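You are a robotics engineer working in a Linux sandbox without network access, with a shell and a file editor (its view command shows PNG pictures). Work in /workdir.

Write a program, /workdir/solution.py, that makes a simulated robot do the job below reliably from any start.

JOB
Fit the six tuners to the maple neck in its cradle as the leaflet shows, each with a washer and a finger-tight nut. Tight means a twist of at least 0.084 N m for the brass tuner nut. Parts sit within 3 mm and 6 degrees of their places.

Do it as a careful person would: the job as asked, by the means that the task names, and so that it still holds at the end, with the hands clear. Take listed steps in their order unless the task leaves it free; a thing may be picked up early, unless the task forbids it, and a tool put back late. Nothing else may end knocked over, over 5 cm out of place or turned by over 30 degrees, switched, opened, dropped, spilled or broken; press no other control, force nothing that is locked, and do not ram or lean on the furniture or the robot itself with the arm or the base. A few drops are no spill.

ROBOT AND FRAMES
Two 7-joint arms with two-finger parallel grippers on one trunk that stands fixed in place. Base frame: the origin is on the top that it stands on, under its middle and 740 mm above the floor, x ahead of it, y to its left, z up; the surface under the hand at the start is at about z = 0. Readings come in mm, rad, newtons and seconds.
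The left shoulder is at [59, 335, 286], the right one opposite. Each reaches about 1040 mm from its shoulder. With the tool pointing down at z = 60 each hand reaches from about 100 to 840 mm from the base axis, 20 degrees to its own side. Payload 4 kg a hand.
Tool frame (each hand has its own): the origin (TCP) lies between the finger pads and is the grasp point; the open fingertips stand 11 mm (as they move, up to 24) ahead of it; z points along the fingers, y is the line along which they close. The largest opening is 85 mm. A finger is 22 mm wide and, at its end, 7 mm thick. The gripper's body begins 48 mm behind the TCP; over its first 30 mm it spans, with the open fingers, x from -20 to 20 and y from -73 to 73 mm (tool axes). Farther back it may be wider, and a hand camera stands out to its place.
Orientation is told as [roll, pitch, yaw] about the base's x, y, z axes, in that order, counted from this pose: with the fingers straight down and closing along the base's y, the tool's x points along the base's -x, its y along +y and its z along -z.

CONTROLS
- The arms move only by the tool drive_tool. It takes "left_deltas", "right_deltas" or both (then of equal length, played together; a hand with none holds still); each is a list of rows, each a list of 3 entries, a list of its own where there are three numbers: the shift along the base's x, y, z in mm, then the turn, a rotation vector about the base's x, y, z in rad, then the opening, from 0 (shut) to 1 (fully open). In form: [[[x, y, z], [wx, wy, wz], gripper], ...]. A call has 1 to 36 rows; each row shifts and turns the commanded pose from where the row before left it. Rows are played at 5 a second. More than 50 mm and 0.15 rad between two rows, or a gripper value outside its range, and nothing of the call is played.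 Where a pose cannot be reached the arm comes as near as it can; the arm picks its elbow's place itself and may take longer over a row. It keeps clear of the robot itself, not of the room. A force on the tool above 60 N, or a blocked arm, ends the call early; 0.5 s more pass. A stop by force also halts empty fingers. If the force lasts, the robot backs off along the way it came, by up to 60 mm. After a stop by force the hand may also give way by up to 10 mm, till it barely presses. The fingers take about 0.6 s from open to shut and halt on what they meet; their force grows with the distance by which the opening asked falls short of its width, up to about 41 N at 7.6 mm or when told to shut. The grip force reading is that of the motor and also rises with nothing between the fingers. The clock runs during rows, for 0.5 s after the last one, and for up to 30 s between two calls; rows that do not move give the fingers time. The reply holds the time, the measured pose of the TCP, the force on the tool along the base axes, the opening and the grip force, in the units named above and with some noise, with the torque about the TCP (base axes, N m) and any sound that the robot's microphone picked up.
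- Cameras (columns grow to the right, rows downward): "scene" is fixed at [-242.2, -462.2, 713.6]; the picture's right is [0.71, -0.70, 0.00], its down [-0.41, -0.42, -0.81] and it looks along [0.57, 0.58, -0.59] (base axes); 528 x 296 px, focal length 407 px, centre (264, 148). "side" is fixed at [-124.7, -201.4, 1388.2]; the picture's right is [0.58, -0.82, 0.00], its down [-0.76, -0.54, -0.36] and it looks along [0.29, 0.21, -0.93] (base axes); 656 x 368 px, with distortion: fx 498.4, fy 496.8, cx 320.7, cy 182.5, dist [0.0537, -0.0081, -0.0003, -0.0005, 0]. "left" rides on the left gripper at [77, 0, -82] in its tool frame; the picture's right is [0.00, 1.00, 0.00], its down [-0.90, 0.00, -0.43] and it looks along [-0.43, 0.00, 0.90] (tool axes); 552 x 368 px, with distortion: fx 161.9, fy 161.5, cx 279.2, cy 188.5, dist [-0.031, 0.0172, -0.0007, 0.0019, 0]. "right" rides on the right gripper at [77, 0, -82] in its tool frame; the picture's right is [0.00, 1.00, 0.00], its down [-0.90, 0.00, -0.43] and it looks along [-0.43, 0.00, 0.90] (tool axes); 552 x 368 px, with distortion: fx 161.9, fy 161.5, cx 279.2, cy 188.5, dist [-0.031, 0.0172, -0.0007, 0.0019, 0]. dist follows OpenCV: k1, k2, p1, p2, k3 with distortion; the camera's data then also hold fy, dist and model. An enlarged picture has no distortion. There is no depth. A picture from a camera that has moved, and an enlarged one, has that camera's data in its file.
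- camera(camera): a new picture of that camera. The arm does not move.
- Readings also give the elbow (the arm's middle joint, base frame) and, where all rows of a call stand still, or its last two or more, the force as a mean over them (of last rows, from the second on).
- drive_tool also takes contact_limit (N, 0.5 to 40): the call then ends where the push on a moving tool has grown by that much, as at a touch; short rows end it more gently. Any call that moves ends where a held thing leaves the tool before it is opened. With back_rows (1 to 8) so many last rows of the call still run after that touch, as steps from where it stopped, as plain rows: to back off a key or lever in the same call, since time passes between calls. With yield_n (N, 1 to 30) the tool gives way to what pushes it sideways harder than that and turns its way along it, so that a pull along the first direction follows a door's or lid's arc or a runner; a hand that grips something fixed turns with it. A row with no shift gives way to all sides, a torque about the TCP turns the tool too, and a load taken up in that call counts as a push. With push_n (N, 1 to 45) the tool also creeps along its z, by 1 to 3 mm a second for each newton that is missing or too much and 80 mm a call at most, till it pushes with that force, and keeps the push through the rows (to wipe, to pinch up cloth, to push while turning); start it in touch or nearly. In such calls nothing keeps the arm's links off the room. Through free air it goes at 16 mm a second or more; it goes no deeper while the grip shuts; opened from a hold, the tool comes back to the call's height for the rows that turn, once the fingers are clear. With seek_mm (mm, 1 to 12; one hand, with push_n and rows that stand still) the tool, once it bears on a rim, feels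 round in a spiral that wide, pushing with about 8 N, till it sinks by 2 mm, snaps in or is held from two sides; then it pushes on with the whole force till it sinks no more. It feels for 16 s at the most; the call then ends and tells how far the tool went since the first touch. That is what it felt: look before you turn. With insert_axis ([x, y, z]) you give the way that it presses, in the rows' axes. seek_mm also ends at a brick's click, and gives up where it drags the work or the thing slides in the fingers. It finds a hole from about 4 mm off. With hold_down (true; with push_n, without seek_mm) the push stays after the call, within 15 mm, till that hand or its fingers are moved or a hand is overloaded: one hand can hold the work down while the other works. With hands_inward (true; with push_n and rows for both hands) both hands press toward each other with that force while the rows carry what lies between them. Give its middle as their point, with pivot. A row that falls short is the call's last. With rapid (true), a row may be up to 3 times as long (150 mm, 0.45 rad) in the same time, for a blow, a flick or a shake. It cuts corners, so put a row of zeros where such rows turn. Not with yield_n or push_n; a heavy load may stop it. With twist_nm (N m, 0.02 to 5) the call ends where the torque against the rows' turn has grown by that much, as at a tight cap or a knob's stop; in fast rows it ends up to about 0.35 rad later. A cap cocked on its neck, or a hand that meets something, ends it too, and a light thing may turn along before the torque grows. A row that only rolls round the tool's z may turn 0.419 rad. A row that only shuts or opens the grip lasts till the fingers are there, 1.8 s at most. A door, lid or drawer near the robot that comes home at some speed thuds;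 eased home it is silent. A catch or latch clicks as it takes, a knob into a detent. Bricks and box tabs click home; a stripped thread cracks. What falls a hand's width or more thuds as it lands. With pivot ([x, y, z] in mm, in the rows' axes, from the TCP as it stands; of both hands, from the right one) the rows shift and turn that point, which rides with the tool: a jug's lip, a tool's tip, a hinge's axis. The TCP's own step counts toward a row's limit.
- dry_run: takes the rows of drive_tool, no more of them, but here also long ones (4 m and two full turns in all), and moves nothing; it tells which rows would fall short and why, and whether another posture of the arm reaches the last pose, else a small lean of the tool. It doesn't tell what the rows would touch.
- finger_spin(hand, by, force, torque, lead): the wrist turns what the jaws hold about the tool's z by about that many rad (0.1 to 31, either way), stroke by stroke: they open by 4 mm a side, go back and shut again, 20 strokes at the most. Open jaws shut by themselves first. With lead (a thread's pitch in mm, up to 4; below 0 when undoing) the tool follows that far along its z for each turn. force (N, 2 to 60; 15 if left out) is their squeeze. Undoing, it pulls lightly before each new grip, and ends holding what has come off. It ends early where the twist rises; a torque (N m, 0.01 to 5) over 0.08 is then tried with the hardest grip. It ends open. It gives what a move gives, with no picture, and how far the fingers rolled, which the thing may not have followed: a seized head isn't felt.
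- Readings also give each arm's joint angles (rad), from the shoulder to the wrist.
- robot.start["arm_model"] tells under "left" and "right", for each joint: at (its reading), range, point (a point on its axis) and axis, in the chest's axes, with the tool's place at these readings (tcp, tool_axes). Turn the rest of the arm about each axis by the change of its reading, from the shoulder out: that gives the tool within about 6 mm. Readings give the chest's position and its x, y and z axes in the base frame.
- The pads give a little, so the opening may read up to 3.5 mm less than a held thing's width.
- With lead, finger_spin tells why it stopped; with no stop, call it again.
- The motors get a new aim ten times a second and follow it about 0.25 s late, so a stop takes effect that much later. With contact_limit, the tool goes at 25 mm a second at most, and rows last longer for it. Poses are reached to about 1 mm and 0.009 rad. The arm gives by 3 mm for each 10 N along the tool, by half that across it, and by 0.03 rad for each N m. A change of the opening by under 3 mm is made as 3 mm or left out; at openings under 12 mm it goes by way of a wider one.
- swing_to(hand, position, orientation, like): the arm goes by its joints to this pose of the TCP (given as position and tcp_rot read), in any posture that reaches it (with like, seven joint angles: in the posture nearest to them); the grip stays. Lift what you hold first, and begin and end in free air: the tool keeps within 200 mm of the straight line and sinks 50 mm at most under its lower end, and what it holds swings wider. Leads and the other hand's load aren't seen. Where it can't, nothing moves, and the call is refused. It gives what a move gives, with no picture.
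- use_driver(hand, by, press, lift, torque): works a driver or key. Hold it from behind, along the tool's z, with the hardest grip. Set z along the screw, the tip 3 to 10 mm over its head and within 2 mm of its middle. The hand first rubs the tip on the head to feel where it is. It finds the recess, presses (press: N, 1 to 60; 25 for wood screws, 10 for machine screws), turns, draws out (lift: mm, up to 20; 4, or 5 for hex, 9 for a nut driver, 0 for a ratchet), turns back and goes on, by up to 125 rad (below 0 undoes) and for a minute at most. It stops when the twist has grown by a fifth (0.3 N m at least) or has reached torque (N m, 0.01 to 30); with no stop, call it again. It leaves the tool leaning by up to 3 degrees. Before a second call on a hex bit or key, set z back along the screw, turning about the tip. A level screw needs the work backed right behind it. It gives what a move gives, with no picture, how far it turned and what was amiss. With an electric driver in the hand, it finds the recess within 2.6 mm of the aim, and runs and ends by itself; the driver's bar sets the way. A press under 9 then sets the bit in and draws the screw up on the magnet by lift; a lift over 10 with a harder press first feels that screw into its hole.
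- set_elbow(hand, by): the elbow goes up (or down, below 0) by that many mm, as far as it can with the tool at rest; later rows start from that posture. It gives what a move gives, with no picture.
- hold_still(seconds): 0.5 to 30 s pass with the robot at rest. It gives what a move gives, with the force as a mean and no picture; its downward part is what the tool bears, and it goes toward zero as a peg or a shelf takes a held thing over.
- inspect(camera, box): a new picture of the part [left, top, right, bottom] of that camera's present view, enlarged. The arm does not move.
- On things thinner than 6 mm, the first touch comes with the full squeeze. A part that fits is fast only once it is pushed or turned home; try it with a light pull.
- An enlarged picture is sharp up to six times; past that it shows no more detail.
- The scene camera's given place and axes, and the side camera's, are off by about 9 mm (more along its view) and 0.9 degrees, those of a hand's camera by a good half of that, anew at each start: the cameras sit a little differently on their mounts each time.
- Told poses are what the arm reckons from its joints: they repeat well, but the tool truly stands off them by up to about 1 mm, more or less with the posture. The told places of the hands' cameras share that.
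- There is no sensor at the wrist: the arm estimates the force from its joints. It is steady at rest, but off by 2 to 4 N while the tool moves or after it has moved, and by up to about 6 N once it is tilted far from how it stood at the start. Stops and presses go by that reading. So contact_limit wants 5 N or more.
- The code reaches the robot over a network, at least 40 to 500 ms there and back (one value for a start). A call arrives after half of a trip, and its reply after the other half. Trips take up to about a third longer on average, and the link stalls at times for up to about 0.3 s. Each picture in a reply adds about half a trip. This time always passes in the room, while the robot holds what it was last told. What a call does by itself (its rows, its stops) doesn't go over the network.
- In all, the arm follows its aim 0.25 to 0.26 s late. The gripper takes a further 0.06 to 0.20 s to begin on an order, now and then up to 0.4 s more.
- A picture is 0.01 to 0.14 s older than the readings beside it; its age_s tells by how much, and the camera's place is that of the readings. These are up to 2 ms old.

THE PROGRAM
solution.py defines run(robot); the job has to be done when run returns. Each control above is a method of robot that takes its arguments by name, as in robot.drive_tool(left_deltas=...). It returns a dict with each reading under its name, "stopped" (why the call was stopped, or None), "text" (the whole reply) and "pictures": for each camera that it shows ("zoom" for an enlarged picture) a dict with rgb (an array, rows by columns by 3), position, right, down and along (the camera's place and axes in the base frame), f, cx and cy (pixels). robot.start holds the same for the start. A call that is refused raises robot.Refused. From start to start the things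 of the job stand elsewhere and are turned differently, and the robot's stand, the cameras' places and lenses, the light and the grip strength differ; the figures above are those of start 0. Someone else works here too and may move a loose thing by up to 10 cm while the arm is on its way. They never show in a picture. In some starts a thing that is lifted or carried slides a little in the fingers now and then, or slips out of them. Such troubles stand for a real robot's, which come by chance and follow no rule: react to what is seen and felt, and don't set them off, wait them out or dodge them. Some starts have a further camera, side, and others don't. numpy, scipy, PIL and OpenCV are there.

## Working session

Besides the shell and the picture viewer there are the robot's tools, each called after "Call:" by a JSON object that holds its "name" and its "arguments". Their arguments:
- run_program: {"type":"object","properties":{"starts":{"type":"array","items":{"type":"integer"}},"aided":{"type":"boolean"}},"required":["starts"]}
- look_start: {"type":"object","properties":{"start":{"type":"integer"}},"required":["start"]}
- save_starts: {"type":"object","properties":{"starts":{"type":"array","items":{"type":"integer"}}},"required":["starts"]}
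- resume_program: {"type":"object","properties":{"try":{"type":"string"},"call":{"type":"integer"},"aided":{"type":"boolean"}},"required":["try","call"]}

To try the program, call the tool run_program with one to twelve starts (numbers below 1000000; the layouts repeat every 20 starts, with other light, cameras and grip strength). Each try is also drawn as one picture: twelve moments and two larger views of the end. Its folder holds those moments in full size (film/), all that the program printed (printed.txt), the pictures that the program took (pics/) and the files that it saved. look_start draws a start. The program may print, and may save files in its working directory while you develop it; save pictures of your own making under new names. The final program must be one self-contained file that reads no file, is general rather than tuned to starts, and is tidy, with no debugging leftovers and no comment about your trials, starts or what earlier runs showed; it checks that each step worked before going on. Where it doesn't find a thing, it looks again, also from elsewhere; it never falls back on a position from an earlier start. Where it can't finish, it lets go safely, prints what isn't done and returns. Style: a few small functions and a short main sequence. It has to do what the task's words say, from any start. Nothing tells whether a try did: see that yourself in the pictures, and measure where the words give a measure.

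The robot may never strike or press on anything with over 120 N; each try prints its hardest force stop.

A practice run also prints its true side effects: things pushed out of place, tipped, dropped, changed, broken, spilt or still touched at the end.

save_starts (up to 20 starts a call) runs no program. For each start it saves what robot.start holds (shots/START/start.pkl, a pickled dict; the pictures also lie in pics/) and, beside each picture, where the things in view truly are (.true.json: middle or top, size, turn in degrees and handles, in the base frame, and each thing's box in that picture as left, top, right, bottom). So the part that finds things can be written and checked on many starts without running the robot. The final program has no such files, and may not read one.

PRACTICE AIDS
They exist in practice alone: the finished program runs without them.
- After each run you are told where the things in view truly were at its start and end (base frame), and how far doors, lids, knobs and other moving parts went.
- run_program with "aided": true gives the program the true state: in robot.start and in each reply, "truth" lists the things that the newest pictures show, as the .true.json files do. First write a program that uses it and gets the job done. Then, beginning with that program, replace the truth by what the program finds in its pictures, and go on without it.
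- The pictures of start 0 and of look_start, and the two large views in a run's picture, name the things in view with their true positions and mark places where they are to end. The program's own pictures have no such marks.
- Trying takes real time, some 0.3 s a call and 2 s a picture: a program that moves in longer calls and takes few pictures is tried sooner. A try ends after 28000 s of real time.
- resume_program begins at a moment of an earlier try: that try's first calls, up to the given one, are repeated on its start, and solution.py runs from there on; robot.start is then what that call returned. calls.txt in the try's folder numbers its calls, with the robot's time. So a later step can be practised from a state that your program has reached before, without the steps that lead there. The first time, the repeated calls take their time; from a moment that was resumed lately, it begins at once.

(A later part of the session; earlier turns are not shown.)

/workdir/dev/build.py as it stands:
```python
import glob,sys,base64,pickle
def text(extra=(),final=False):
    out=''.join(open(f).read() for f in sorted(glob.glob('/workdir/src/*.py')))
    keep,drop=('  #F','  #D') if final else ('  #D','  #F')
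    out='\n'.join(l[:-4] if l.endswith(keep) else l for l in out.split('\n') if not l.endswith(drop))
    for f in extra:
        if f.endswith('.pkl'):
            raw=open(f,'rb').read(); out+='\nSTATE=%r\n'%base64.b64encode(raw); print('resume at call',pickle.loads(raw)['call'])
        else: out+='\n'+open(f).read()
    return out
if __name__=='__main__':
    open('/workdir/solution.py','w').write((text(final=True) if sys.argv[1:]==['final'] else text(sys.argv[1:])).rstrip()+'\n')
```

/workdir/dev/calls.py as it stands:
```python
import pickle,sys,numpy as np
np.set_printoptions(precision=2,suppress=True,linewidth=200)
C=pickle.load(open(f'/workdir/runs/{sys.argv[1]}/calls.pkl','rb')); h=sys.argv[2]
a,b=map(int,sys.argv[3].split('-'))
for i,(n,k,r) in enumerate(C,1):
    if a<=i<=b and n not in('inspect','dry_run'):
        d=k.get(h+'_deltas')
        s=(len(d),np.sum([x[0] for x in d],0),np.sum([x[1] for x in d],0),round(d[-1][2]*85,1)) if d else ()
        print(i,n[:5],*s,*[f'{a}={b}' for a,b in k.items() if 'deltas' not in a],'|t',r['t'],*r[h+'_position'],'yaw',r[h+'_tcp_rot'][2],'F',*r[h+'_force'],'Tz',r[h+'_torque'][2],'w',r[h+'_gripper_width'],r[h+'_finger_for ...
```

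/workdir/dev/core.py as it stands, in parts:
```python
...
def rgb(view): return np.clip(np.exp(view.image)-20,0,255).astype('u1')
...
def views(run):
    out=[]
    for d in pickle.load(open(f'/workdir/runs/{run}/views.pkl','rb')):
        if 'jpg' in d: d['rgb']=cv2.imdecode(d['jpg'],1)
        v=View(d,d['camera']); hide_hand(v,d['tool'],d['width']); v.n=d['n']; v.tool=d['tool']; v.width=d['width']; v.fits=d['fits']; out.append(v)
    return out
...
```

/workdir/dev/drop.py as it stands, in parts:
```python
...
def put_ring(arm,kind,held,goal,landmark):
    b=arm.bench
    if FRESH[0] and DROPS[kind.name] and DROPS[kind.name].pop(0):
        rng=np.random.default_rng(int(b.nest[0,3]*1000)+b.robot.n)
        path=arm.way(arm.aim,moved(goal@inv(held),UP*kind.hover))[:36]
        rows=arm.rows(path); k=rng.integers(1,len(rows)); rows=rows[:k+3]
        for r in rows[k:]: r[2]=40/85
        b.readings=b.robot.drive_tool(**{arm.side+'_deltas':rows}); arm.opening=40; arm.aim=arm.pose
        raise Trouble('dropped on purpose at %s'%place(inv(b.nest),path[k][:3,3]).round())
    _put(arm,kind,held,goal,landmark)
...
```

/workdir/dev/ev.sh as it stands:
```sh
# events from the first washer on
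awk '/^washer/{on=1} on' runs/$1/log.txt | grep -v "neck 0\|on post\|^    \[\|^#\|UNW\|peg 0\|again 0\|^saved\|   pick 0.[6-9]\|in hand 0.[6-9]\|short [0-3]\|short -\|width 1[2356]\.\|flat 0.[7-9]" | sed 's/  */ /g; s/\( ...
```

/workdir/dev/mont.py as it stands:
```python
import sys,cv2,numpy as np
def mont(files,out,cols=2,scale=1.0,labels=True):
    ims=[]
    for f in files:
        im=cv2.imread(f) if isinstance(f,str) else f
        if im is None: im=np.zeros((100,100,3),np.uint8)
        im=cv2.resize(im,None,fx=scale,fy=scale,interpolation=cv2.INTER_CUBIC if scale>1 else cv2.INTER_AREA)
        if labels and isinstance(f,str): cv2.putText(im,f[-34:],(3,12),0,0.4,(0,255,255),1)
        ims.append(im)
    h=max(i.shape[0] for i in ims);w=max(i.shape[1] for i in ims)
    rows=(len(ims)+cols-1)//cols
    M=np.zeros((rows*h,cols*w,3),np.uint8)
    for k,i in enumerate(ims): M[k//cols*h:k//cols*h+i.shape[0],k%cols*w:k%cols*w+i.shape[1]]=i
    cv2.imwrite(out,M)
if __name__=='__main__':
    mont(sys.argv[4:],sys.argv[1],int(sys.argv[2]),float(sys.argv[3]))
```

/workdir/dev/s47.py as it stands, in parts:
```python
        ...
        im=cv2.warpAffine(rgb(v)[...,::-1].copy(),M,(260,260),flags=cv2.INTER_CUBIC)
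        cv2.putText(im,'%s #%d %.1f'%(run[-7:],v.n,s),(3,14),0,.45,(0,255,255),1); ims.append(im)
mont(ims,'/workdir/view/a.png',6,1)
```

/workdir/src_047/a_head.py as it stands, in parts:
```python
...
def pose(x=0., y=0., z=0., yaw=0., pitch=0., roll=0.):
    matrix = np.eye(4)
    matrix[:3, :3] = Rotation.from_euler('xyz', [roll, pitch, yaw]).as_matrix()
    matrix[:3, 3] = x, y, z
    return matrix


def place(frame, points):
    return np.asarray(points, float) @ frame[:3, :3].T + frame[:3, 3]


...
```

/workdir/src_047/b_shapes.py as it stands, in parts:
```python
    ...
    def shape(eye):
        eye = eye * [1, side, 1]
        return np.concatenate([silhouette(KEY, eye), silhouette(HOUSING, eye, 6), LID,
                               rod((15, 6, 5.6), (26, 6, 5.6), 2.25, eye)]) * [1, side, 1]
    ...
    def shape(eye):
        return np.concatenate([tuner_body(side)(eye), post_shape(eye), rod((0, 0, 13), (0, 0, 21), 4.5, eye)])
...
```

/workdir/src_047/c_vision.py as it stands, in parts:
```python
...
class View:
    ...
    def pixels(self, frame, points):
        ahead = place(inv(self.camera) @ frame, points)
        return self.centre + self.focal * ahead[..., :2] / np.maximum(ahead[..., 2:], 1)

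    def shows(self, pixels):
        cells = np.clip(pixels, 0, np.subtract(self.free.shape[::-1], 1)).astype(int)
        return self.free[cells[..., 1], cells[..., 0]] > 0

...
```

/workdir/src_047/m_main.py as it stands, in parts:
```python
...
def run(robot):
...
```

```bash
cd /workdir && sed -i 's/flat 0.\[7-9\]"/flat 0.[6-9]\\|dragged -\\?[01]\\.\\|corner 0.[6-9].*inside [12][0-9]\\.\\|hook.* 20 20 "/' dev/ev.sh; for s in 4 6 8 13 10 16; do echo == $s; sh dev/ev.sh 048_start$s 4500 | sed 's/washer \([lr]\)\[[^]]*\]#/W\1/g; s/Traceback.*//; s/dropped on purpose at/DROP/g'; done; python3 dev/calls.py 048_start0 left 918-931 | cut -c1-170
```

```text
== 4
Wl198|DROP [-23 -38 92].|Wl233|Wl248|Wl263|DROP [ 82 -205 92].|Wl297|Wl314| hunt 0.88 [285 391 17 9.98 0. 0. ] 0.77 [285 391 14 19 0. 0. ]|stray [ 78 -204] [285 391 14 ] [([285, 392, 13], 0)]| hook right [180 14 -14] 2 2 [275 401 11 ]| corner 0.89 inside 8.8 aside -0.1 [-1.7 0.32 0. 0.09 0. 0. ]| corner 0.90 inside 7.5 aside 0.1 [-1.81 0.64 0. -0.03 0. 0. ]| corner 0.87 inside 7.5 aside -0.1 [-1.83 0.57 0. 0.03 0. 0. ]| corner 0.89 inside 7.0 aside -0.0 [-1.89 0.37 0. -0.01 0. 0. ]|Wl413| width 14 [ 0.29 -0.11 0.05]|Wl429| width 14 [0.04 0.31 0.44]| hunt 0.68 [194 545 39 50 0. 0. ] 0.58 [195 546 42 105 9.34 -0.49]|stray [-12 -49] [195 546 42] [([185, 556, 41], 7), ([195, 547, 40], 0)]| hook left [120 14 14] 8 8 [208 574 39]| hook left [90 14 14] 8 8 [208 608 39]| hook left [90 14 14] 8 8 [208 640 39]| hook left [-135 14 25] 6 7 [188 656 39]| hook left [-120 14 25] 2 2 [168 659 39]| corner 0.84 inside 8.2 aside 0.9 [-1.15 -0.63 0. -0.06 0. 0. ]| corner 0.86 inside 5.9 aside -0.5 [-1.23 -0.96 0. 0.07 0. 0. ]| corner 0.85 inside 4.6 aside -0.7 [-1.18 -0.55 0. -0.15 0. 0. ]|Wl555| pick 0.58 [ 0.98 -0.38 0. -0.72]| width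 14 [-0.41 -0.4 -0.51]|Wl569| width 14 [ 0.05 0.19 -1.56]|nut l[180 -0.]#590|nut l[180 -0.]#606|DROP [ 110 -304 92].| hunt 0.81 [317 297 18 0.66 0. 0. ] 0.75 [316 297 19 1.31 0. 0. ]|stray [ 110 -297] [316 297 19] []|nut l[180 -0.]#653| pick 0.59 [-0.87 0.73 0. -0.55]|nut l[180 -0.]#673|nut l[180 -0.]#689|DROP [ 36 -36 92].| hunt 0.71 [505 299 13 -3.01 0. 0. ]| hunt 0.70 [506 327 13 -2.77 0. 0. ]| hunt 0.63 [507 339 13 -3.11 0. 0. ]| hunt 0.61 [507 361 13 -1.62 0. 0. ]| hunt 0.58 [508 377 13 -2.24 0. 0. ]|a part is lost.|
== 6
Wl210|DROP [ 90 -310 92].|Wl245|Wl260|Wl276|DROP [-13 -1. 92].|Wl311|Wl328| in hand 0.59 [-0.01 0.3 -0.02]|a washer is not to be seen on its post.| hunt 0.73 [253 336 44 -60 20 -3.54] 0.76 [252 337 42 75 -0.15 -3.22]|stray [-5. -8.] [252 337 42] [([253, 338, 40], 180)]| hook left [90 14 14] 8 8 [256 373 40]| hook left [90 14 14] 7 8 [256 403 40]| hook right [-90 14 14] 6 6 [228 402 40]| hook right [-75 14 14] 2 2 [216 409 40]| corner 0.83 inside 5.9 aside 0.5 [-0.43 -0.12 0. 0.28 0. 0. ]| corner 0.83 inside 3.8 aside 1.1 [-0.58 -0.11 0. 0.32 0. 0. ]|Wl465| pick 0.56 [ 1.5 -0.54 0. -1.26]| width 14 [-0.01 -0.05 0.64]|Wl479| width 14 [ 0.24 -0.94 -0.03]| hunt 0.88 [353 40 8.12 49 0. 0. ] 0.82 [351 41 14 8.8 0. 0. ]|stray [ 95 -304] [351 41 14 ] [([351, 41, 13], 0)]| hook right [-120 14 25] 6 8 [361 22 11 ]| hook left [-75 14 14] 8 8 [363 -12 11 ]| hook left [-120 14 -14] 3 8 [366 -27 11 ]| hook left [135 14 14] 7 7 [391 -39 11 ]| hook right [ 90 14 -14] 2 2 [404 -49 11 ]| flat 0.59 [ 0.54 -0.24 1.6 ]| corner 0.67 inside 9.4 aside 0.1 [-0.16 -1.26 0. 0.28 0. 0. ]| corner 0.68 inside 8.4 aside -0.5 [-0.01 -1.6 0. 0.41 0. 0. ]| corner 0.66 inside 6.0 aside 0.5 [ 0.02 -1.33 0. 0.39 0. 0. ]|Wl661| width 14 [ 0.15 -0.67 -1.06]|Wl676| width 14 [-1.08 0.28 -0.09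]|nut l[180 12]#698|nut l[180 4.]#713|DROP [ 90 -140 92].| hunt 0.79 [314 208 10 36 0. 0. ] 0.75 [313 208 7.45 33 0. 0. ]|stray [ 57 -136] [313 208 7.45] []|a nut is out of reach.| hunt 0.76 [314 208 6.91 36 0. 0. ] 0.75 [313 208 7.5 34 0. 0. ]|stray [ 57 -136] [313 208 7.5 ] []|a nut is out of reach.| hunt 0.75 [314 208 6.44 36 0. 0. ] 0.76 [314 208 7.46 34 0. 0. ]|stray [ 58 -136] [314 208 7.46] []|a nut is out of reach.| hunt 0.72 [314 208 7.42 32 0. 0. ] 0.75 [314 208 7.68 33 0. 0. ]|stray [ 57 -136] [314 208 7.68] []|a nut is out of reach.| hunt 0.74 [313 208 6.23 37 0. 0. ] 0.75 [313 208 7.83 33 0. 0. ]|stray [ 57 -136] [313 208 7.83] []|a nut is out of reach.|
== 8
Wr255|DROP [ 93 -343 92].|Wr300|Wl321|Wr339|DROP [ 39 -97 92].|Wr391|Wl416| hunt 0.89 [251 195 13 49 0. 0. ] 0.87 [ 249 195 10 -165 5.78 0.99]|stray [ 44 -99] [249 195 10] [([249, 195, 9.0], 0)]|a washer is out of reach.| hunt 0.91 [251 195 6.53 0. 0. 0. ] 0.85 [ 250 195 10 -165 5.71 0.85]|stray [ 44 -99] [250 195 10] [([249, 195, 9.0], 0)]| table 0.87 [-124 730 0. -44 0. 0. ]|a washer is out of reach.| hunt 0.90 [248 193 14 40 0. 0. ] 0.84 [248 194 10 45 6. -0.45]|stray [ 43 -100] [248 194 10] [([249, 195, 9.0], 0)]|a washer is out of reach.| hunt 0.88 [249 195 6.32 -0.04 0. 0. ] 0.83 [249 194 9.19 20 0. 0. ]|stray [ 44 -100] [249 194 9.19] [([249, 195, 9.0], 0)]|a washer is out of reach.| hunt 0.88 [249 194 6.27 0.01 0. 0. ] 0.85 [ 250 196 10 -165 5.04 -0.84]|stray [ 44 -98] [250 196 10] [([249, 195, 9.0], 0)]|a washer is out of reach.| hunt 0.91 [251 195 7.16 19 0. 0. ] 0.83 [250 195 11 9.84 0. 0. ]|stray [ 45 -99] [250 195 11] [([249, 195, 9.0], 0)]|a washer is out of reach.| hunt 0.92 [251 195 6.86 0.26 0. 0. ] 0.84 [ 250 195 11 -135 6.7 1.41]|stray [ 45 -99] [250 195 11 ] [([249, 195, 9.0], 0)]|a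 washer is out of reach.| hunt 0.91 [251 195 6.36 0.04 0. 0. ] 0.85 [ 249 195 10 -135 4.72 1.52]|stray [ 44 -99] [249 195 10] [([249, 195, 9.0], 0)]|a washer is out of reach.|
== 13
Wl244|DROP [-21 -40 74].|Wl285|Wl300|Wl315|DROP [ 15 -73 92].|Wl349|Wl383| hunt 0.59 [168 542 41 9.77 0. 0. ] 0.77 [168 542 41 -30 -2.83 1.99]|stray [ 11 -53] [168 542 41] [([168, 542, 40], 0)]| hook left [ 60 14 -14] 8 8 [158 570 40]| hook left [ 60 14 -14] 8 8 [158 594 40]| flat 0.56 [-0.18 0. 1.6 ]| hook left [90 14 14] 8 8 [158 625 40]| hook left [120 14 14] 8 8 [146 655 40]| hook left [-90 14 25] 3 3 [130 651 40]| hook left [-90 14 25] 2 2 [118 658 40]| corner 0.85 inside 5.4 aside -0.1 [-1.22 -0.93 0. -0.05 0. 0. ]| corner 0.86 inside 4.9 aside 0.4 [-0.83 -0.31 0. -0.21 0. 0. ]|Wl521| pick 0.57 [ 0.87 0.43 0. -0.26]|Wl535| pick 0.29 [ 6.53 -2.45 0. -1.82]|a washer is not where it was.| hunt 0.59 [254 198 6.34 -30 72 -5.64]| hunt 0.86 [197 470 14 9.93 0. 0. ] 0.83 [196 470 10 -45 3.46 3.75]|stray [ 39 -126] [196 470 10] [([197, 470, 9.0], 0)]|a washer is out of reach.| hunt 0.89 [196 471 13 19 0. 0. ] 0.83 [196 470 10 -45 4.01 1.15]|stray [ 39 -125] [196 470 10] [([197, 470, 9.0], 0)]|a washer is out of reach.| hunt 0.86 [196 471 8.57 -60 24 4.98] 0.84 [196 470 10 -45 0.67 3.34]|stray [ 39 -125] [196 470 10] [([197, 470, 9.0], 0)]|a washer is out of reach.| hunt 0.83 [195 470 9.16 -60 22 6.19] 0.84 [196 470 10 -0.34 0. 0. ]|stray [ 39 -125] [196 470 10] [([197, 470, 9.0], 0)]|a washer is out of reach.| hunt 0.87 [195 471 8.59 19 0. 0. ] 0.83 [196 470 10 -45 1.78 2.77]|stray [ 39 -125] [196 470 10] [([197, 470, 9.0], 0)]|a washer is out of reach.| hunt 0.87 [196 472 8.15 39 0. 0. ] 0.83 [196 470 10 9.69 0. 0. ]|stray [ 39 -125] [196 470 10 ] [([197, 470, 9.0], 0)]|a washer is out of reach.|
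== 10
Wl345|DROP [ 84 -324 92].|Wl385| in hand 0.53 [ 0.2 -0.17 -0.01]|Wl401| in hand 0.59 [-0.09 0.51 -0.05]|Wl416|DROP [-17 1. 74].|Wl450|Wl465| pick 0.58 [-0.4 -0.42 0. 0.42]| in hand 0.59 [ 0.04 -0.07 -0.03]|Wl480| in hand 0.57 [-0.44 -0.09 -0.03]| hunt 0.76 [122 625 47 120 12 2.8 ] 0.73 [121 626 41 135 4.18 0.05]|stray [-36 30] [121 626 41] [([121, 626, 40], 180)]| hook left [30 14 14] 7 8 [158 630 40]| flat 0.57 [-0.27 -0.44 1.6 ]| flat 0.48 [-1.96 0.85 1.6 ]| hook left [-105 14 14] 7 8 [134 654 40]| hook left [-105 14 25] 2 2 [118 658 40]| corner 0.76 inside 6.7 aside -0.1 [-0.93 -0.28 0. -0.07 0. 0. ]| corner 0.77 inside 5.0 aside -0.2 [-1.07 -0.36 0. -0.04 0. 0. ]|Wl579| pick 0.43 [1.55 0.03 0. 1.15]| width 0.0 [-3.85 1.08 -0.57]|the fingers missed a washer.| hunt 0.73 [128 651 45 -75 21 0.17] 0.64 [128 651 42 -45 9.37 0.74]|stray [-29 55] [128 651 42 ] [([129, 651, 40], 180)]| hook left [-90 14 25] 2 2 [118 658 40]| corner 0.80 inside 6.9 aside -1.7 [-1.04 -0.94 0. -0.21 0. 0. ]| corner 0.81 inside 4.9 aside -0.1 [-0.64 -0.71 0. -0.22 0. 0. ]|Wl665| pick 0.41 [ 1.2 0.08 0. -0.38]| width 14 [-0.2 -0.69 -0.95]|Wl680| width 14 [ 0.34 -0.18 -0.24]|nut l[180 -4.]#701|nut l[180 -4.]#723|DROP [ 119 -220 92].| hunt 0.66 [281 373 21 0.46 0. 0. ] 0.62 [281 373 19 0.51 0. 0. ]|stray [ 123 -224] [281 373 19] []|a nut is out of reach.| hunt 0.68 [281 372 21 -0.19 0. 0. ] 0.63 [281 373 19 1.57 0. 0. ]|stray [ 123 -224] [281 373 19] []|a nut is out of reach.| hunt 0.67 [281 373 20 0.27 0. 0. ] 0.62 [281 373 19 1.8 0. 0. ]|stray [ 123 -224] [281 373 19] []|a nut is out of reach.| hunt 0.68 [282 373 21 -0.11 0. 0. ] 0.65 [281 373 19 0.44 0. 0. ]|stray [ 123 -224] [281 373 19] []|a nut is out of reach.| hunt 0.66 [281 373 20 0.04 0. 0. ] 0.64 [280 373 19 0.44 0. 0. ]|stray [ 122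 -224] [280 373 19] []|a nut is out of reach.|
== 16
Wl191|DROP [ 99 -294 92].|Wl226|Wl241|Wl256|DROP [ 40 -98 92].|Wl290|Wl305| hunt 0.90 [209 484 1.04 20 0. 0. ] 0.84 [209 484 2.81 8.58 0. 0. ]|stray [ 53 -110] [209 484 2.81] [([209, 485, 1.0], 180)]| table 0.82 [-171 1032 0. -45 0. 0. ]| flat 0.01 [ 0.62 -7.85 1.6 ]|a washer is not where it was.| hunt 0.91 [246 515 3.75 29 0. 0. ] 0.86 [246 515 2.34 19 0. 0. ]|stray [ 90 -79] [246 515 2.34] [([246, 516, 1.0], 180)]| hook left [150 14 -25] 19 19 [-159 1022 0. ]| hook left [150 14 -25] 2 2 [-171 1032 0. ]| corner 0.68 inside 7.5 aside 0.4 [ 0.16 -0.33 0. -0.2 0. 0. ]| corner 0.68 inside 6.2 aside 0.6 [ 0.08 -0.32 0. -0.12 0. 0. ]|Wl516| pick 0.52 [ 0.69 -0.28 0. -0.58]| width 14 [-1.62 0.67 -0.77]|Wl533| width 14 [-0.09 -0.32 -0.67]| hunt 0.88 [250 286 15 9.75 0. 0. ] 0.82 [249 286 14 10 0. 0. ]|stray [ 94 -309] [249 286 14] [([250, 287, 13], 0)]| hook right [180 14 14] 6 8 [264 283 11 ]| hook right [-90 14 14] 8 8 [264 316 11 ]| hook left [105 14 14] 8 8 [269 343 11 ]| hook right [-90 14 14] 8 8 [268 379 11 ]| hook left [120 14 14] 5 8 [268 395 11 ]| hook left [-105 14 -14] 8 8 [273 432 11 ]| hook left [90 14 25] 6 8 [271 446 11 ]| hook left [ 75 14 -14] 6 8 [276 472 11 ]| hook left [-90 14 -14] 5 5 [299 472 11 ]|a washer is out of reach.| hunt 0.68 [ 297 472 6.72 -105 32 0.43] 0.65 [296 471 14 9.13 0. 0. ]|stray [ 140 -123] [296 471 14] [([296, 472, 13], 0)]| hook left [-90 14 -14] 2 2 [313 482 11 ]| corner 0.63 inside 7.3 aside -0.1 [ 0.6 -1.46 0. 0.09 0. 0. ]|Wl861| width 0.0 [ 0.55 -0.1 0.04]|the fingers missed a washer.| hunt 0.88 [287 470 17 10 0. 0. ] 0.81 [286 470 14 10 0. 0. ]|stray [ 130 -124] [286 470 14] [([286, 470, 13], 0)]| hook left [-105 14 -14] 3 3 [295 467 11 ]| hook left [-105 14 -25] 2 2 [306 478 11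 ]| corner 0.79 inside 9.1 aside -0.0 [-3.55 0.62 0. -0.23 0. 0. ]| corner 0.76 inside 7.3 aside 0.2 [-3.49 0.52 0. 0.04 0. 0. ]|Wr961| pick 0.34 [-0.7 7.49 0. 0.93]| width 0.0 [-0.51 0.63 -0.72]|the fingers missed a washer.| hunt 0.92 [293 467 5.46 40 0. 0. ] 0.79 [293 468 2.48 10 0. 0. ]|stray [ 137 -127] [293 468 2.48] [([293, 468, 1.0], 0)]| hook left [150 14 -25] 14 14 [-159 1019 0. ]| hook left [150 14 -25] 2 2 [-171 1032 0. ]| corner 0.69 inside 7.2 aside 1.0 [ 0.18 -0.38 0. -0.41 0. 0. ]|Wl1148| pick 0.49 [-0.25 -0.21 0. -0.36]| width 14 [-1.69 0.73 -1.68]|Wl1166| pick 0.56 [ 7.02 1.06 0. -0.22]| width 14 [ 0.22 0.41 -0.64]| in hand 0.35 [ 0.74 -0.88 -0.03]|a washer has slid in the fingers.| hunt 0.89 [263 624 4.16 19 0. 0. ] 0.85 [263 624 3.41 10 0. 0. ]|stray [107 30] [263 624 3.41] [([264, 624, 1.0], 0)]| hook left [150 14 -25] 16 16 [-159 1021 0. ]| hook left [150 14 -25] 2 2 [-171 1032 0. ]| corner 0.69 inside 6.9 aside -0.1 [ 0.31 -0.43 0. -0.2 0. 0. ]|Wl1324| pick 0.43 [-0.25 -0.17 0. -0.63]| width 14 [-1.4 0.08 -1.23]|Wl1342| pick 0.17 [ 5.89 -1.32 0. 1.2 ]|a washer is not where it was.| hunt 0.91 [252 236 16 39 0. 0. ] 0.85 [251 235 15 9.77 0. 0. ]|stray [ 97 -359] [251 235 15] [([252, 236, 13], 180)]| hook right [ 60 14 -14] 5 8 [265 222 11 ]| flat 0.59 [ 1.15 -0.39 1.6 ]| hook left [90 14 14] 4 4 [281 221 11 ]| hook left [90 14 14] 2 2 [292 208 11 ]| corner 0.65 inside 8.0 aside -0.1 [ 0.35 -0.61 0. 0.29 0. 0. ]| corner 0.76 inside 7.0 aside 0.0 [ 0.29 -0.37 0. 0.23 0. 0. ]|Wr1472| width 14 [-0.21 -0.46 0.04]|Wl1493| width 14 [-0.04 -0.52 -0.17]|nut l[180 -4.]#1519|nut l[180 -4.]#1534|DROP [ 25 -40 79].|nut l[180 -4.]#1571|nut l[180 -4.]#1586|DROP [ 60 -71 92].|
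918 swing hand=left position=[np.float64(156.68434361318705), np.float64(772.5746058436712), np.float64(244.74904293527158)] like=[np.float64(-1.834087800531821), np.floa
919 swing hand=left position=[np.float64(153.29966279202628), np.float64(767.996077608793), np.float64(248.89529887404575)] like=[np.float64(-1.6151756010636424), np.floa
920 swing hand=left position=[np.float64(143.19238540390103), np.float64(790.0043192105481), np.float64(292.27395004640704)] like=[np.float64(-1.3962634015954636), np.flo
921 drive 18 [-268.12  -56.62 -181.  ] [ 0.   -0.01 -2.18] 27.0 |t 2101.3 -124.7 733.2 111.7 yaw 2.356 F 0.9 1.3 0.1 Tz 0.13 w 26.6 0.0 
922 drive 2 [  0.     0.   -70.46] [0. 0. 0.] 27.0 |t 2103.2 -125.1 733.7 41.7 yaw 2.358 F 0.1 -0.1 1.2 Tz 0.08 w 26.6 0.1 
924 drive 1 [  0.09  -0.04 -10.  ] [0. 0. 0.] 27.0 |t 2104.5 -125.1 733.4 31.7 yaw 2.358 F -0.5 0.4 1.5 Tz 0.35 w 26.6 0.1 
925 drive 9 [  0.   0. -12.] [-0.  0.  0.] 27.0 contact_limit=7 |t 2107.0 -125.6 733.4 20.1 yaw 2.358 F -0.4 0.9 1.3 Tz 0.21 w 26.6 0.0 
926 drive 1 [0. 0. 0.] [0. 0. 0.] 0.0 |t 2108.3 -126.7 735.7 20.7 yaw 2.358 F -2.4 3.7 -0.2 Tz 0.05 w 10.7 41.2 
927 drive 10 [ 150.01 -138.88   92.46] [0. 0. 0.] 0.0 |t 2109.5 -128.7 737.6 20.6 yaw 2.365 F -2.8 5.6 -5.0 Tz 0.22 w 4.4 40.3 stopped in row 3 (left hand): the force on 
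928 drive 20 [272.25  64.91 259.4 ] [ 0.01 -0.02  2.17] 0.0 |t 2110.6 -129.6 739.8 22.7 yaw 2.37 F -2.3 4.6 0.4 Tz 0.18 w 0.0 31.7 stopped in row 2 (left hand): the force
929 swing hand=left position=[np.float64(-99.27238433205065), np.float64(768.5407592079741), np.float64(66.9786803420991)] like=[np.float64(-2.0512526803190925), np.float
930 swing hand=left position=[np.float64(-53.52756212572308), np.float64(793.244059506261), np.float64(117.86802268011127)] like=[np.float64(-1.8875053606381853), np.floa
931 swing hand=left position=[np.float64(5.232047055559008), np.float64(807.669214328781), np.float64(173.15835769175118)] like=[np.float64(-1.7237580409572781), np.float
```

```bash
cd /workdir/dev && cat > crop.py <<'E'
from core import *
# crop.py cols span  run:x,y,z:from[:count] ...
ims=[]; span=float(sys.argv[2])
for a in sys.argv[3:]:
    run,pt,lo,*cnt=a.split(':'); pt=np.array(eval(pt),float); lo,hi=(list(map(int,lo.split('-')))+[10**6])[:2]
    def size(v):
        if place(inv(v.camera),pt)[2]<30: return 0
        px=v.pixels(pose(),pt[None])
        return (v.shows(px)[0] and 20<px[0,0]<v.free.shape[1]-20 and 20<px[0,1]<v.free.shape[0]-20)*v.focal/norm(v.camera[:3,3]-pt)
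    for v in sorted([v for v in views(run) if lo<=v.n<=hi and size(v)],key=size)[::-1][:int(cnt[0]) if cnt else 3]:
        px=v.pixels(pose(),pt[None])[0]; s=size(v)
        k=250/(span*s); M=np.array([[k,0,125-k*px[0]],[0,k,125-k*px[1]]])
        im=cv2.warpAffine(rgb(v)[...,::-1].copy(),M,(250,250),flags=cv2.INTER_CUBIC)
        cv2.putText(im,'%s #%d %.1f'%(run[-7:],v.n,s),(3,14),0,.45,(0,255,255),1); ims.append(im)
mont(ims,'/workdir/view/a.png',int(sys.argv[1]),1)
E
python3 crop.py 6 70 048_start4:251,555,27:695 048_start1:227,401,9:590 048_start8:249,195,9:440 048_start13:253,199,19:545 048_start6:314,208,5:720 048_start10:281,373,16:730; python3 - <<'E'
import pickle
for s in (4,16):
    c=pickle.load(open(f'/workdir/runs/048_start{s}/calls.pkl','rb')); seen={}
    for n,k,r in c[-300:]:
        for q in r.get('truth',[]) or []:
            if 'nut' in q['name']: seen[tuple(round(a/3)*3 for a in q['centre'])]=q.get('tilt')
    print(s,seen)
E
```

```text
4 {(336, 378, 24): 0, (336, 336, 24): 0, (336, 297, 24): 0, (252, 555, 27): 140}
16 {(291, 435, 24): 0, (288, 396, 24): 0, (288, 354, 24): 0, (288, 393, 24): 0, (285, 354, 24): 0, (231, 507, 3): 180}
```

View /workdir/view/a.png

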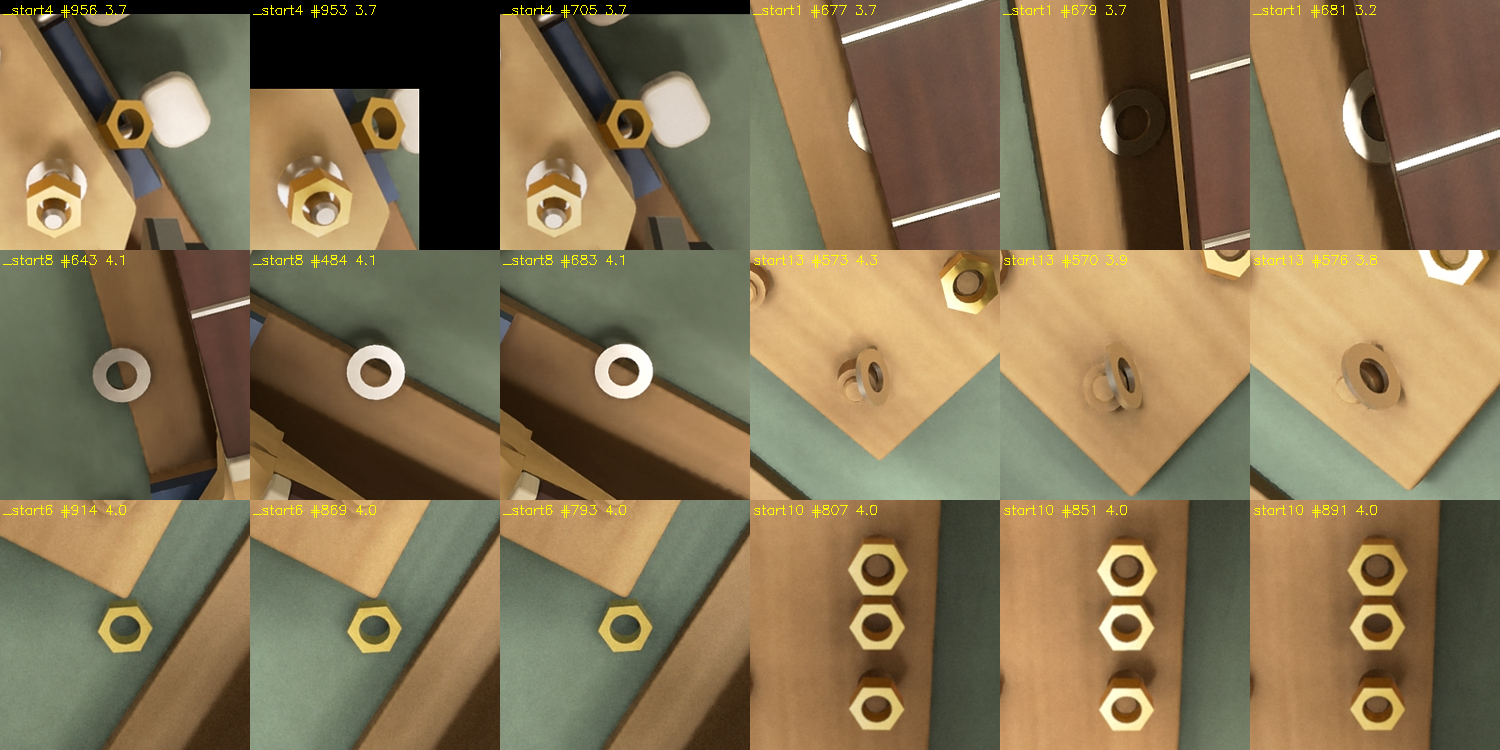

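```bash
cd /workdir && grep -n "NECK\b\|TUNER\b\|NUDGES\|\.hover\|put_ring\|take_ring\|sight_on_post\|look_at_post\|foot_of\|bench.table\|\.seated" src/[a-hk-m]*.py | cut -c1-170; cat src/k_tighten.py src/m_main.py | cut -c1-200
```

```text
src/e_bench.py:8:NECK = ((-37, -86, -40), (37, 81, 0)), ((-28, -540, -40), (28, -86, 14))
src/e_bench.py:12:TUNER = ((-4.5, -4.5, -14), (4.5, 4.5, 45)), ((-8, -16, -14), (44, 16, 12))
src/e_bench.py:31:        self.loose, self.seated = [], {}
src/e_bench.py:44:        things = [(tuner, TUNER) for tuner in [found.pose for found in self.loose] + list(self.seated.values())]
src/e_bench.py:46:            things += [(self.nest, CRADLE), (self.neck, NECK), (self.rack, RACK), (pose(*self.nest[:3, 3]), NEXT_BENCH)]
src/g_tuners.py:15:NUDGES = [(0, 0), (.6, 0), (0, .7), (0, -.7), (-.7, 0), (.8, .8), (.8, -.8), (-.8, .8), (-.8, -.8), (1.4, 0)]
src/g_tuners.py:86:    known = bench.loose + [Sighting(1, pocket, TUNERS[key[0]]) for key, pocket in bench.seated.items()]
src/g_tuners.py:107:    bench.seated = {key: pocket for key, pocket in pockets(bench).items()
src/g_tuners.py:109:    print('count: nest %.2f' % nest.score, list(bench.seated), len(bench.loose))  #D
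src/g_tuners.py:110:    while len(bench.seated) + len(bench.loose) < 6:
src/g_tuners.py:114:        bench.seated.update(filled)
src/g_tuners.py:152:    for nudge in NUDGES:
src/g_tuners.py:234:            if tuner.shape is TUNERS[key[0]] and key not in bench.seated}
src/g_tuners.py:241:    bench.seated.update({key: pocket for key in free if free[key] is pocket})
src/g_tuners.py:247:        if len(bench.seated) == 6:
src/g_tuners.py:251:        if len(bench.seated) + len(bench.loose) < 6 or not bench.loose:
src/h_neck.py:139:        if fallen or not any(lower_neck(bench, held, goal @ pose(*nudge)) for nudge in NUDGES[:5]):
src/k_tighten.py:91:    spanner = spanner_for(bench, foot_of(bench.neck, hole) @ pose(z=NUTS.seat))
src/k_tighten.py:96:        nut, gap = sight_on_post(spanner.arm, NUTS, hole)


# ---------------------------------------------------------------- tightening

SIXTH = 60 * DEG
PITCH = 1.


class Spanner:
    """A hand that works a nut. It swings clockwise about the post, from its start through its stroke."""

    def __init__(self, arm, seat, heading, tilt, stroke):
        self.arm, self.seat, self.stroke, self.angle = arm, seat, stroke, 0.
        self.start = tool((0, 0, -4.8), heading, tilt, NUTS.size)

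    def at(self, angle, sink=0.):
        return self.seat @ pose(z=-sink, yaw=-angle) @ self.start

    def way(self, a, b, sink=0.):
        shares = np.linspace(0, 1, int(abs(b - a) / .4) + 2)[1:]
        return [self.at(a + share * (b - a), share * sink) for share in shares]

    def fits(self):
        way = self.way(0, self.stroke)
        return not any(map(self.arm.strain, way)) and self.arm.reaches(self.at(0), then=way)

    def rise(self):
        self.arm.opening = NUTS.size + 8
        self.arm.bench.use(self.arm).travel(self.at(self.angle, -25))

    def straddle(self, nut):
        """Goes down with the open jaws square to the nut's flats."""
        self.angle = (yaw_of(self.start) - yaw_of(nut)) % SIXTH
        self.arm.move(self.at(self.angle, -18))
        if self.arm.feel(self.at(self.angle)) > 2.5:
            raise Trouble('the jaws do not go down round a nut')

    def turn(self, by, opening):
        """Turns the nut on, as far as the stroke allows; gives the jaws' width."""
        end = min(self.angle + by, self.stroke)
        way = self.way(self.angle, end, .3 + PITCH * (end - self.angle) / (2 * np.pi))
        self.arm.opening, self.angle = opening, end
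        if self.arm.drive([self.arm.aim] + way, rapid=True, twist_nm=.9):
            raise Trouble('the hand is held up at a nut')
        print('     stroke', self.arm.width, self.arm.reading('finger_force'), self.arm.reading('torque')[2], '%.1f' % (self.arm.pose - self.at(end))[2, 3])  #D
        return self.arm.width

    def back(self):
        """Opens and swings back by whole sixths, to the next pair of flats."""
        begin = (self.angle + 1e-6) % SIXTH
        self.arm.opening = NUTS.size + 8
        self.arm.drive([self.arm.aim] + self.way(self.angle, begin), rapid=True)
        self.arm.settle(self.at(begin))
        self.angle = begin

    def run_down(self, turns):
        """Spins the nut with a light grip, by so many turns or till the jaws slip on it."""
        for _ in range(int(turns * 2 * np.pi / self.stroke) + 1):
            width = self.turn(self.stroke, NUTS.size - 3)
            self.back()
            if abs(width - NUTS.size) > .9:
                return

    def snug(self):
        """Turns on with the full grip. The nut is tight once its corners force the jaws apart."""
        narrowest = np.inf
        for _ in range(8):
            if self.angle > self.stroke - .01:
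                self.back()
                narrowest = np.inf
            if narrowest == np.inf:
                self.arm.grip(0)
                narrowest = self.arm.width
            width = self.turn(20 * DEG, 0)
            if narrowest > NUTS.size - 1.5 and width > narrowest + .9:
                return True
            narrowest = min(narrowest, width)
        return False


def spanner_for(bench, seat):
    """The most upright hand that can work a nut, with its longest stroke."""
    for tilt, sixths, arm, heading in itertools.product(TILTS, (4, 3, 2, 1), bench.arms, HEADINGS):
        spanner = Spanner(arm, seat, heading, tilt, sixths * SIXTH)
        if not arm.strain(spanner.at(0)) and spanner.fits():
            return spanner
    raise Trouble('a nut is out of reach')


def tighten(bench, hole):
    spanner = spanner_for(bench, foot_of(bench.neck, hole) @ pose(z=NUTS.seat))
    print('  tighten', spanner.arm.side, tsix(spanner.start)[3:5], round(spanner.stroke / DEG))  #D
    tight = False
    for _ in range(8):
        spanner.rise()
        nut, gap = sight_on_post(spanner.arm, NUTS, hole)
        if tight and gap < 1.5:
            return
        spanner.seat = pose(*nut.pose[:2, 3], spanner.seat[2, 3])
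        spanner.straddle(nut.pose)
        if gap > 1.2:
            spanner.run_down(gap / PITCH)
        else:
            tight = spanner.snug()
            spanner.arm.grip(NUTS.size + 8)
    raise Trouble('a nut does not get tight')


def tighten_nuts(bench):
    for hole in HOLES:
        if not any(succeeds(tighten, bench, hole) for _ in range(3)):
            raise Trouble('a nut cannot be tightened')


# ---------------------------------------------------------------- the job

def get_ready(bench):
    for arm in bench.arms[::-1]:
        for distance in (330, 400, 470):
            arm.park(distance)
            if arm.calibrate():
                break
        else:
            raise Trouble(f'the {arm.side} camera does not show the fingers')
    survey(bench)


def run(robot):
    bench = Bench(robot)
    steps = [('finding the parts', get_ready), ('the tuners', fit_tuners), ('the neck', fit_neck),
             ('the washers', fit_washers), ('the nuts', fit_nuts), ('tightening the nuts', tighten_nuts)]
    while steps and succeeds(steps[0][1], bench):
        save(bench, steps[0][1].__name__)  #D
        steps.pop(0)
    for arm in bench.arms:
        with suppress(Trouble):
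            arm.park()
    print('Not done: ' + ', '.join(name for name, _ in steps) if steps else 'All six tuners are fitted.')
```

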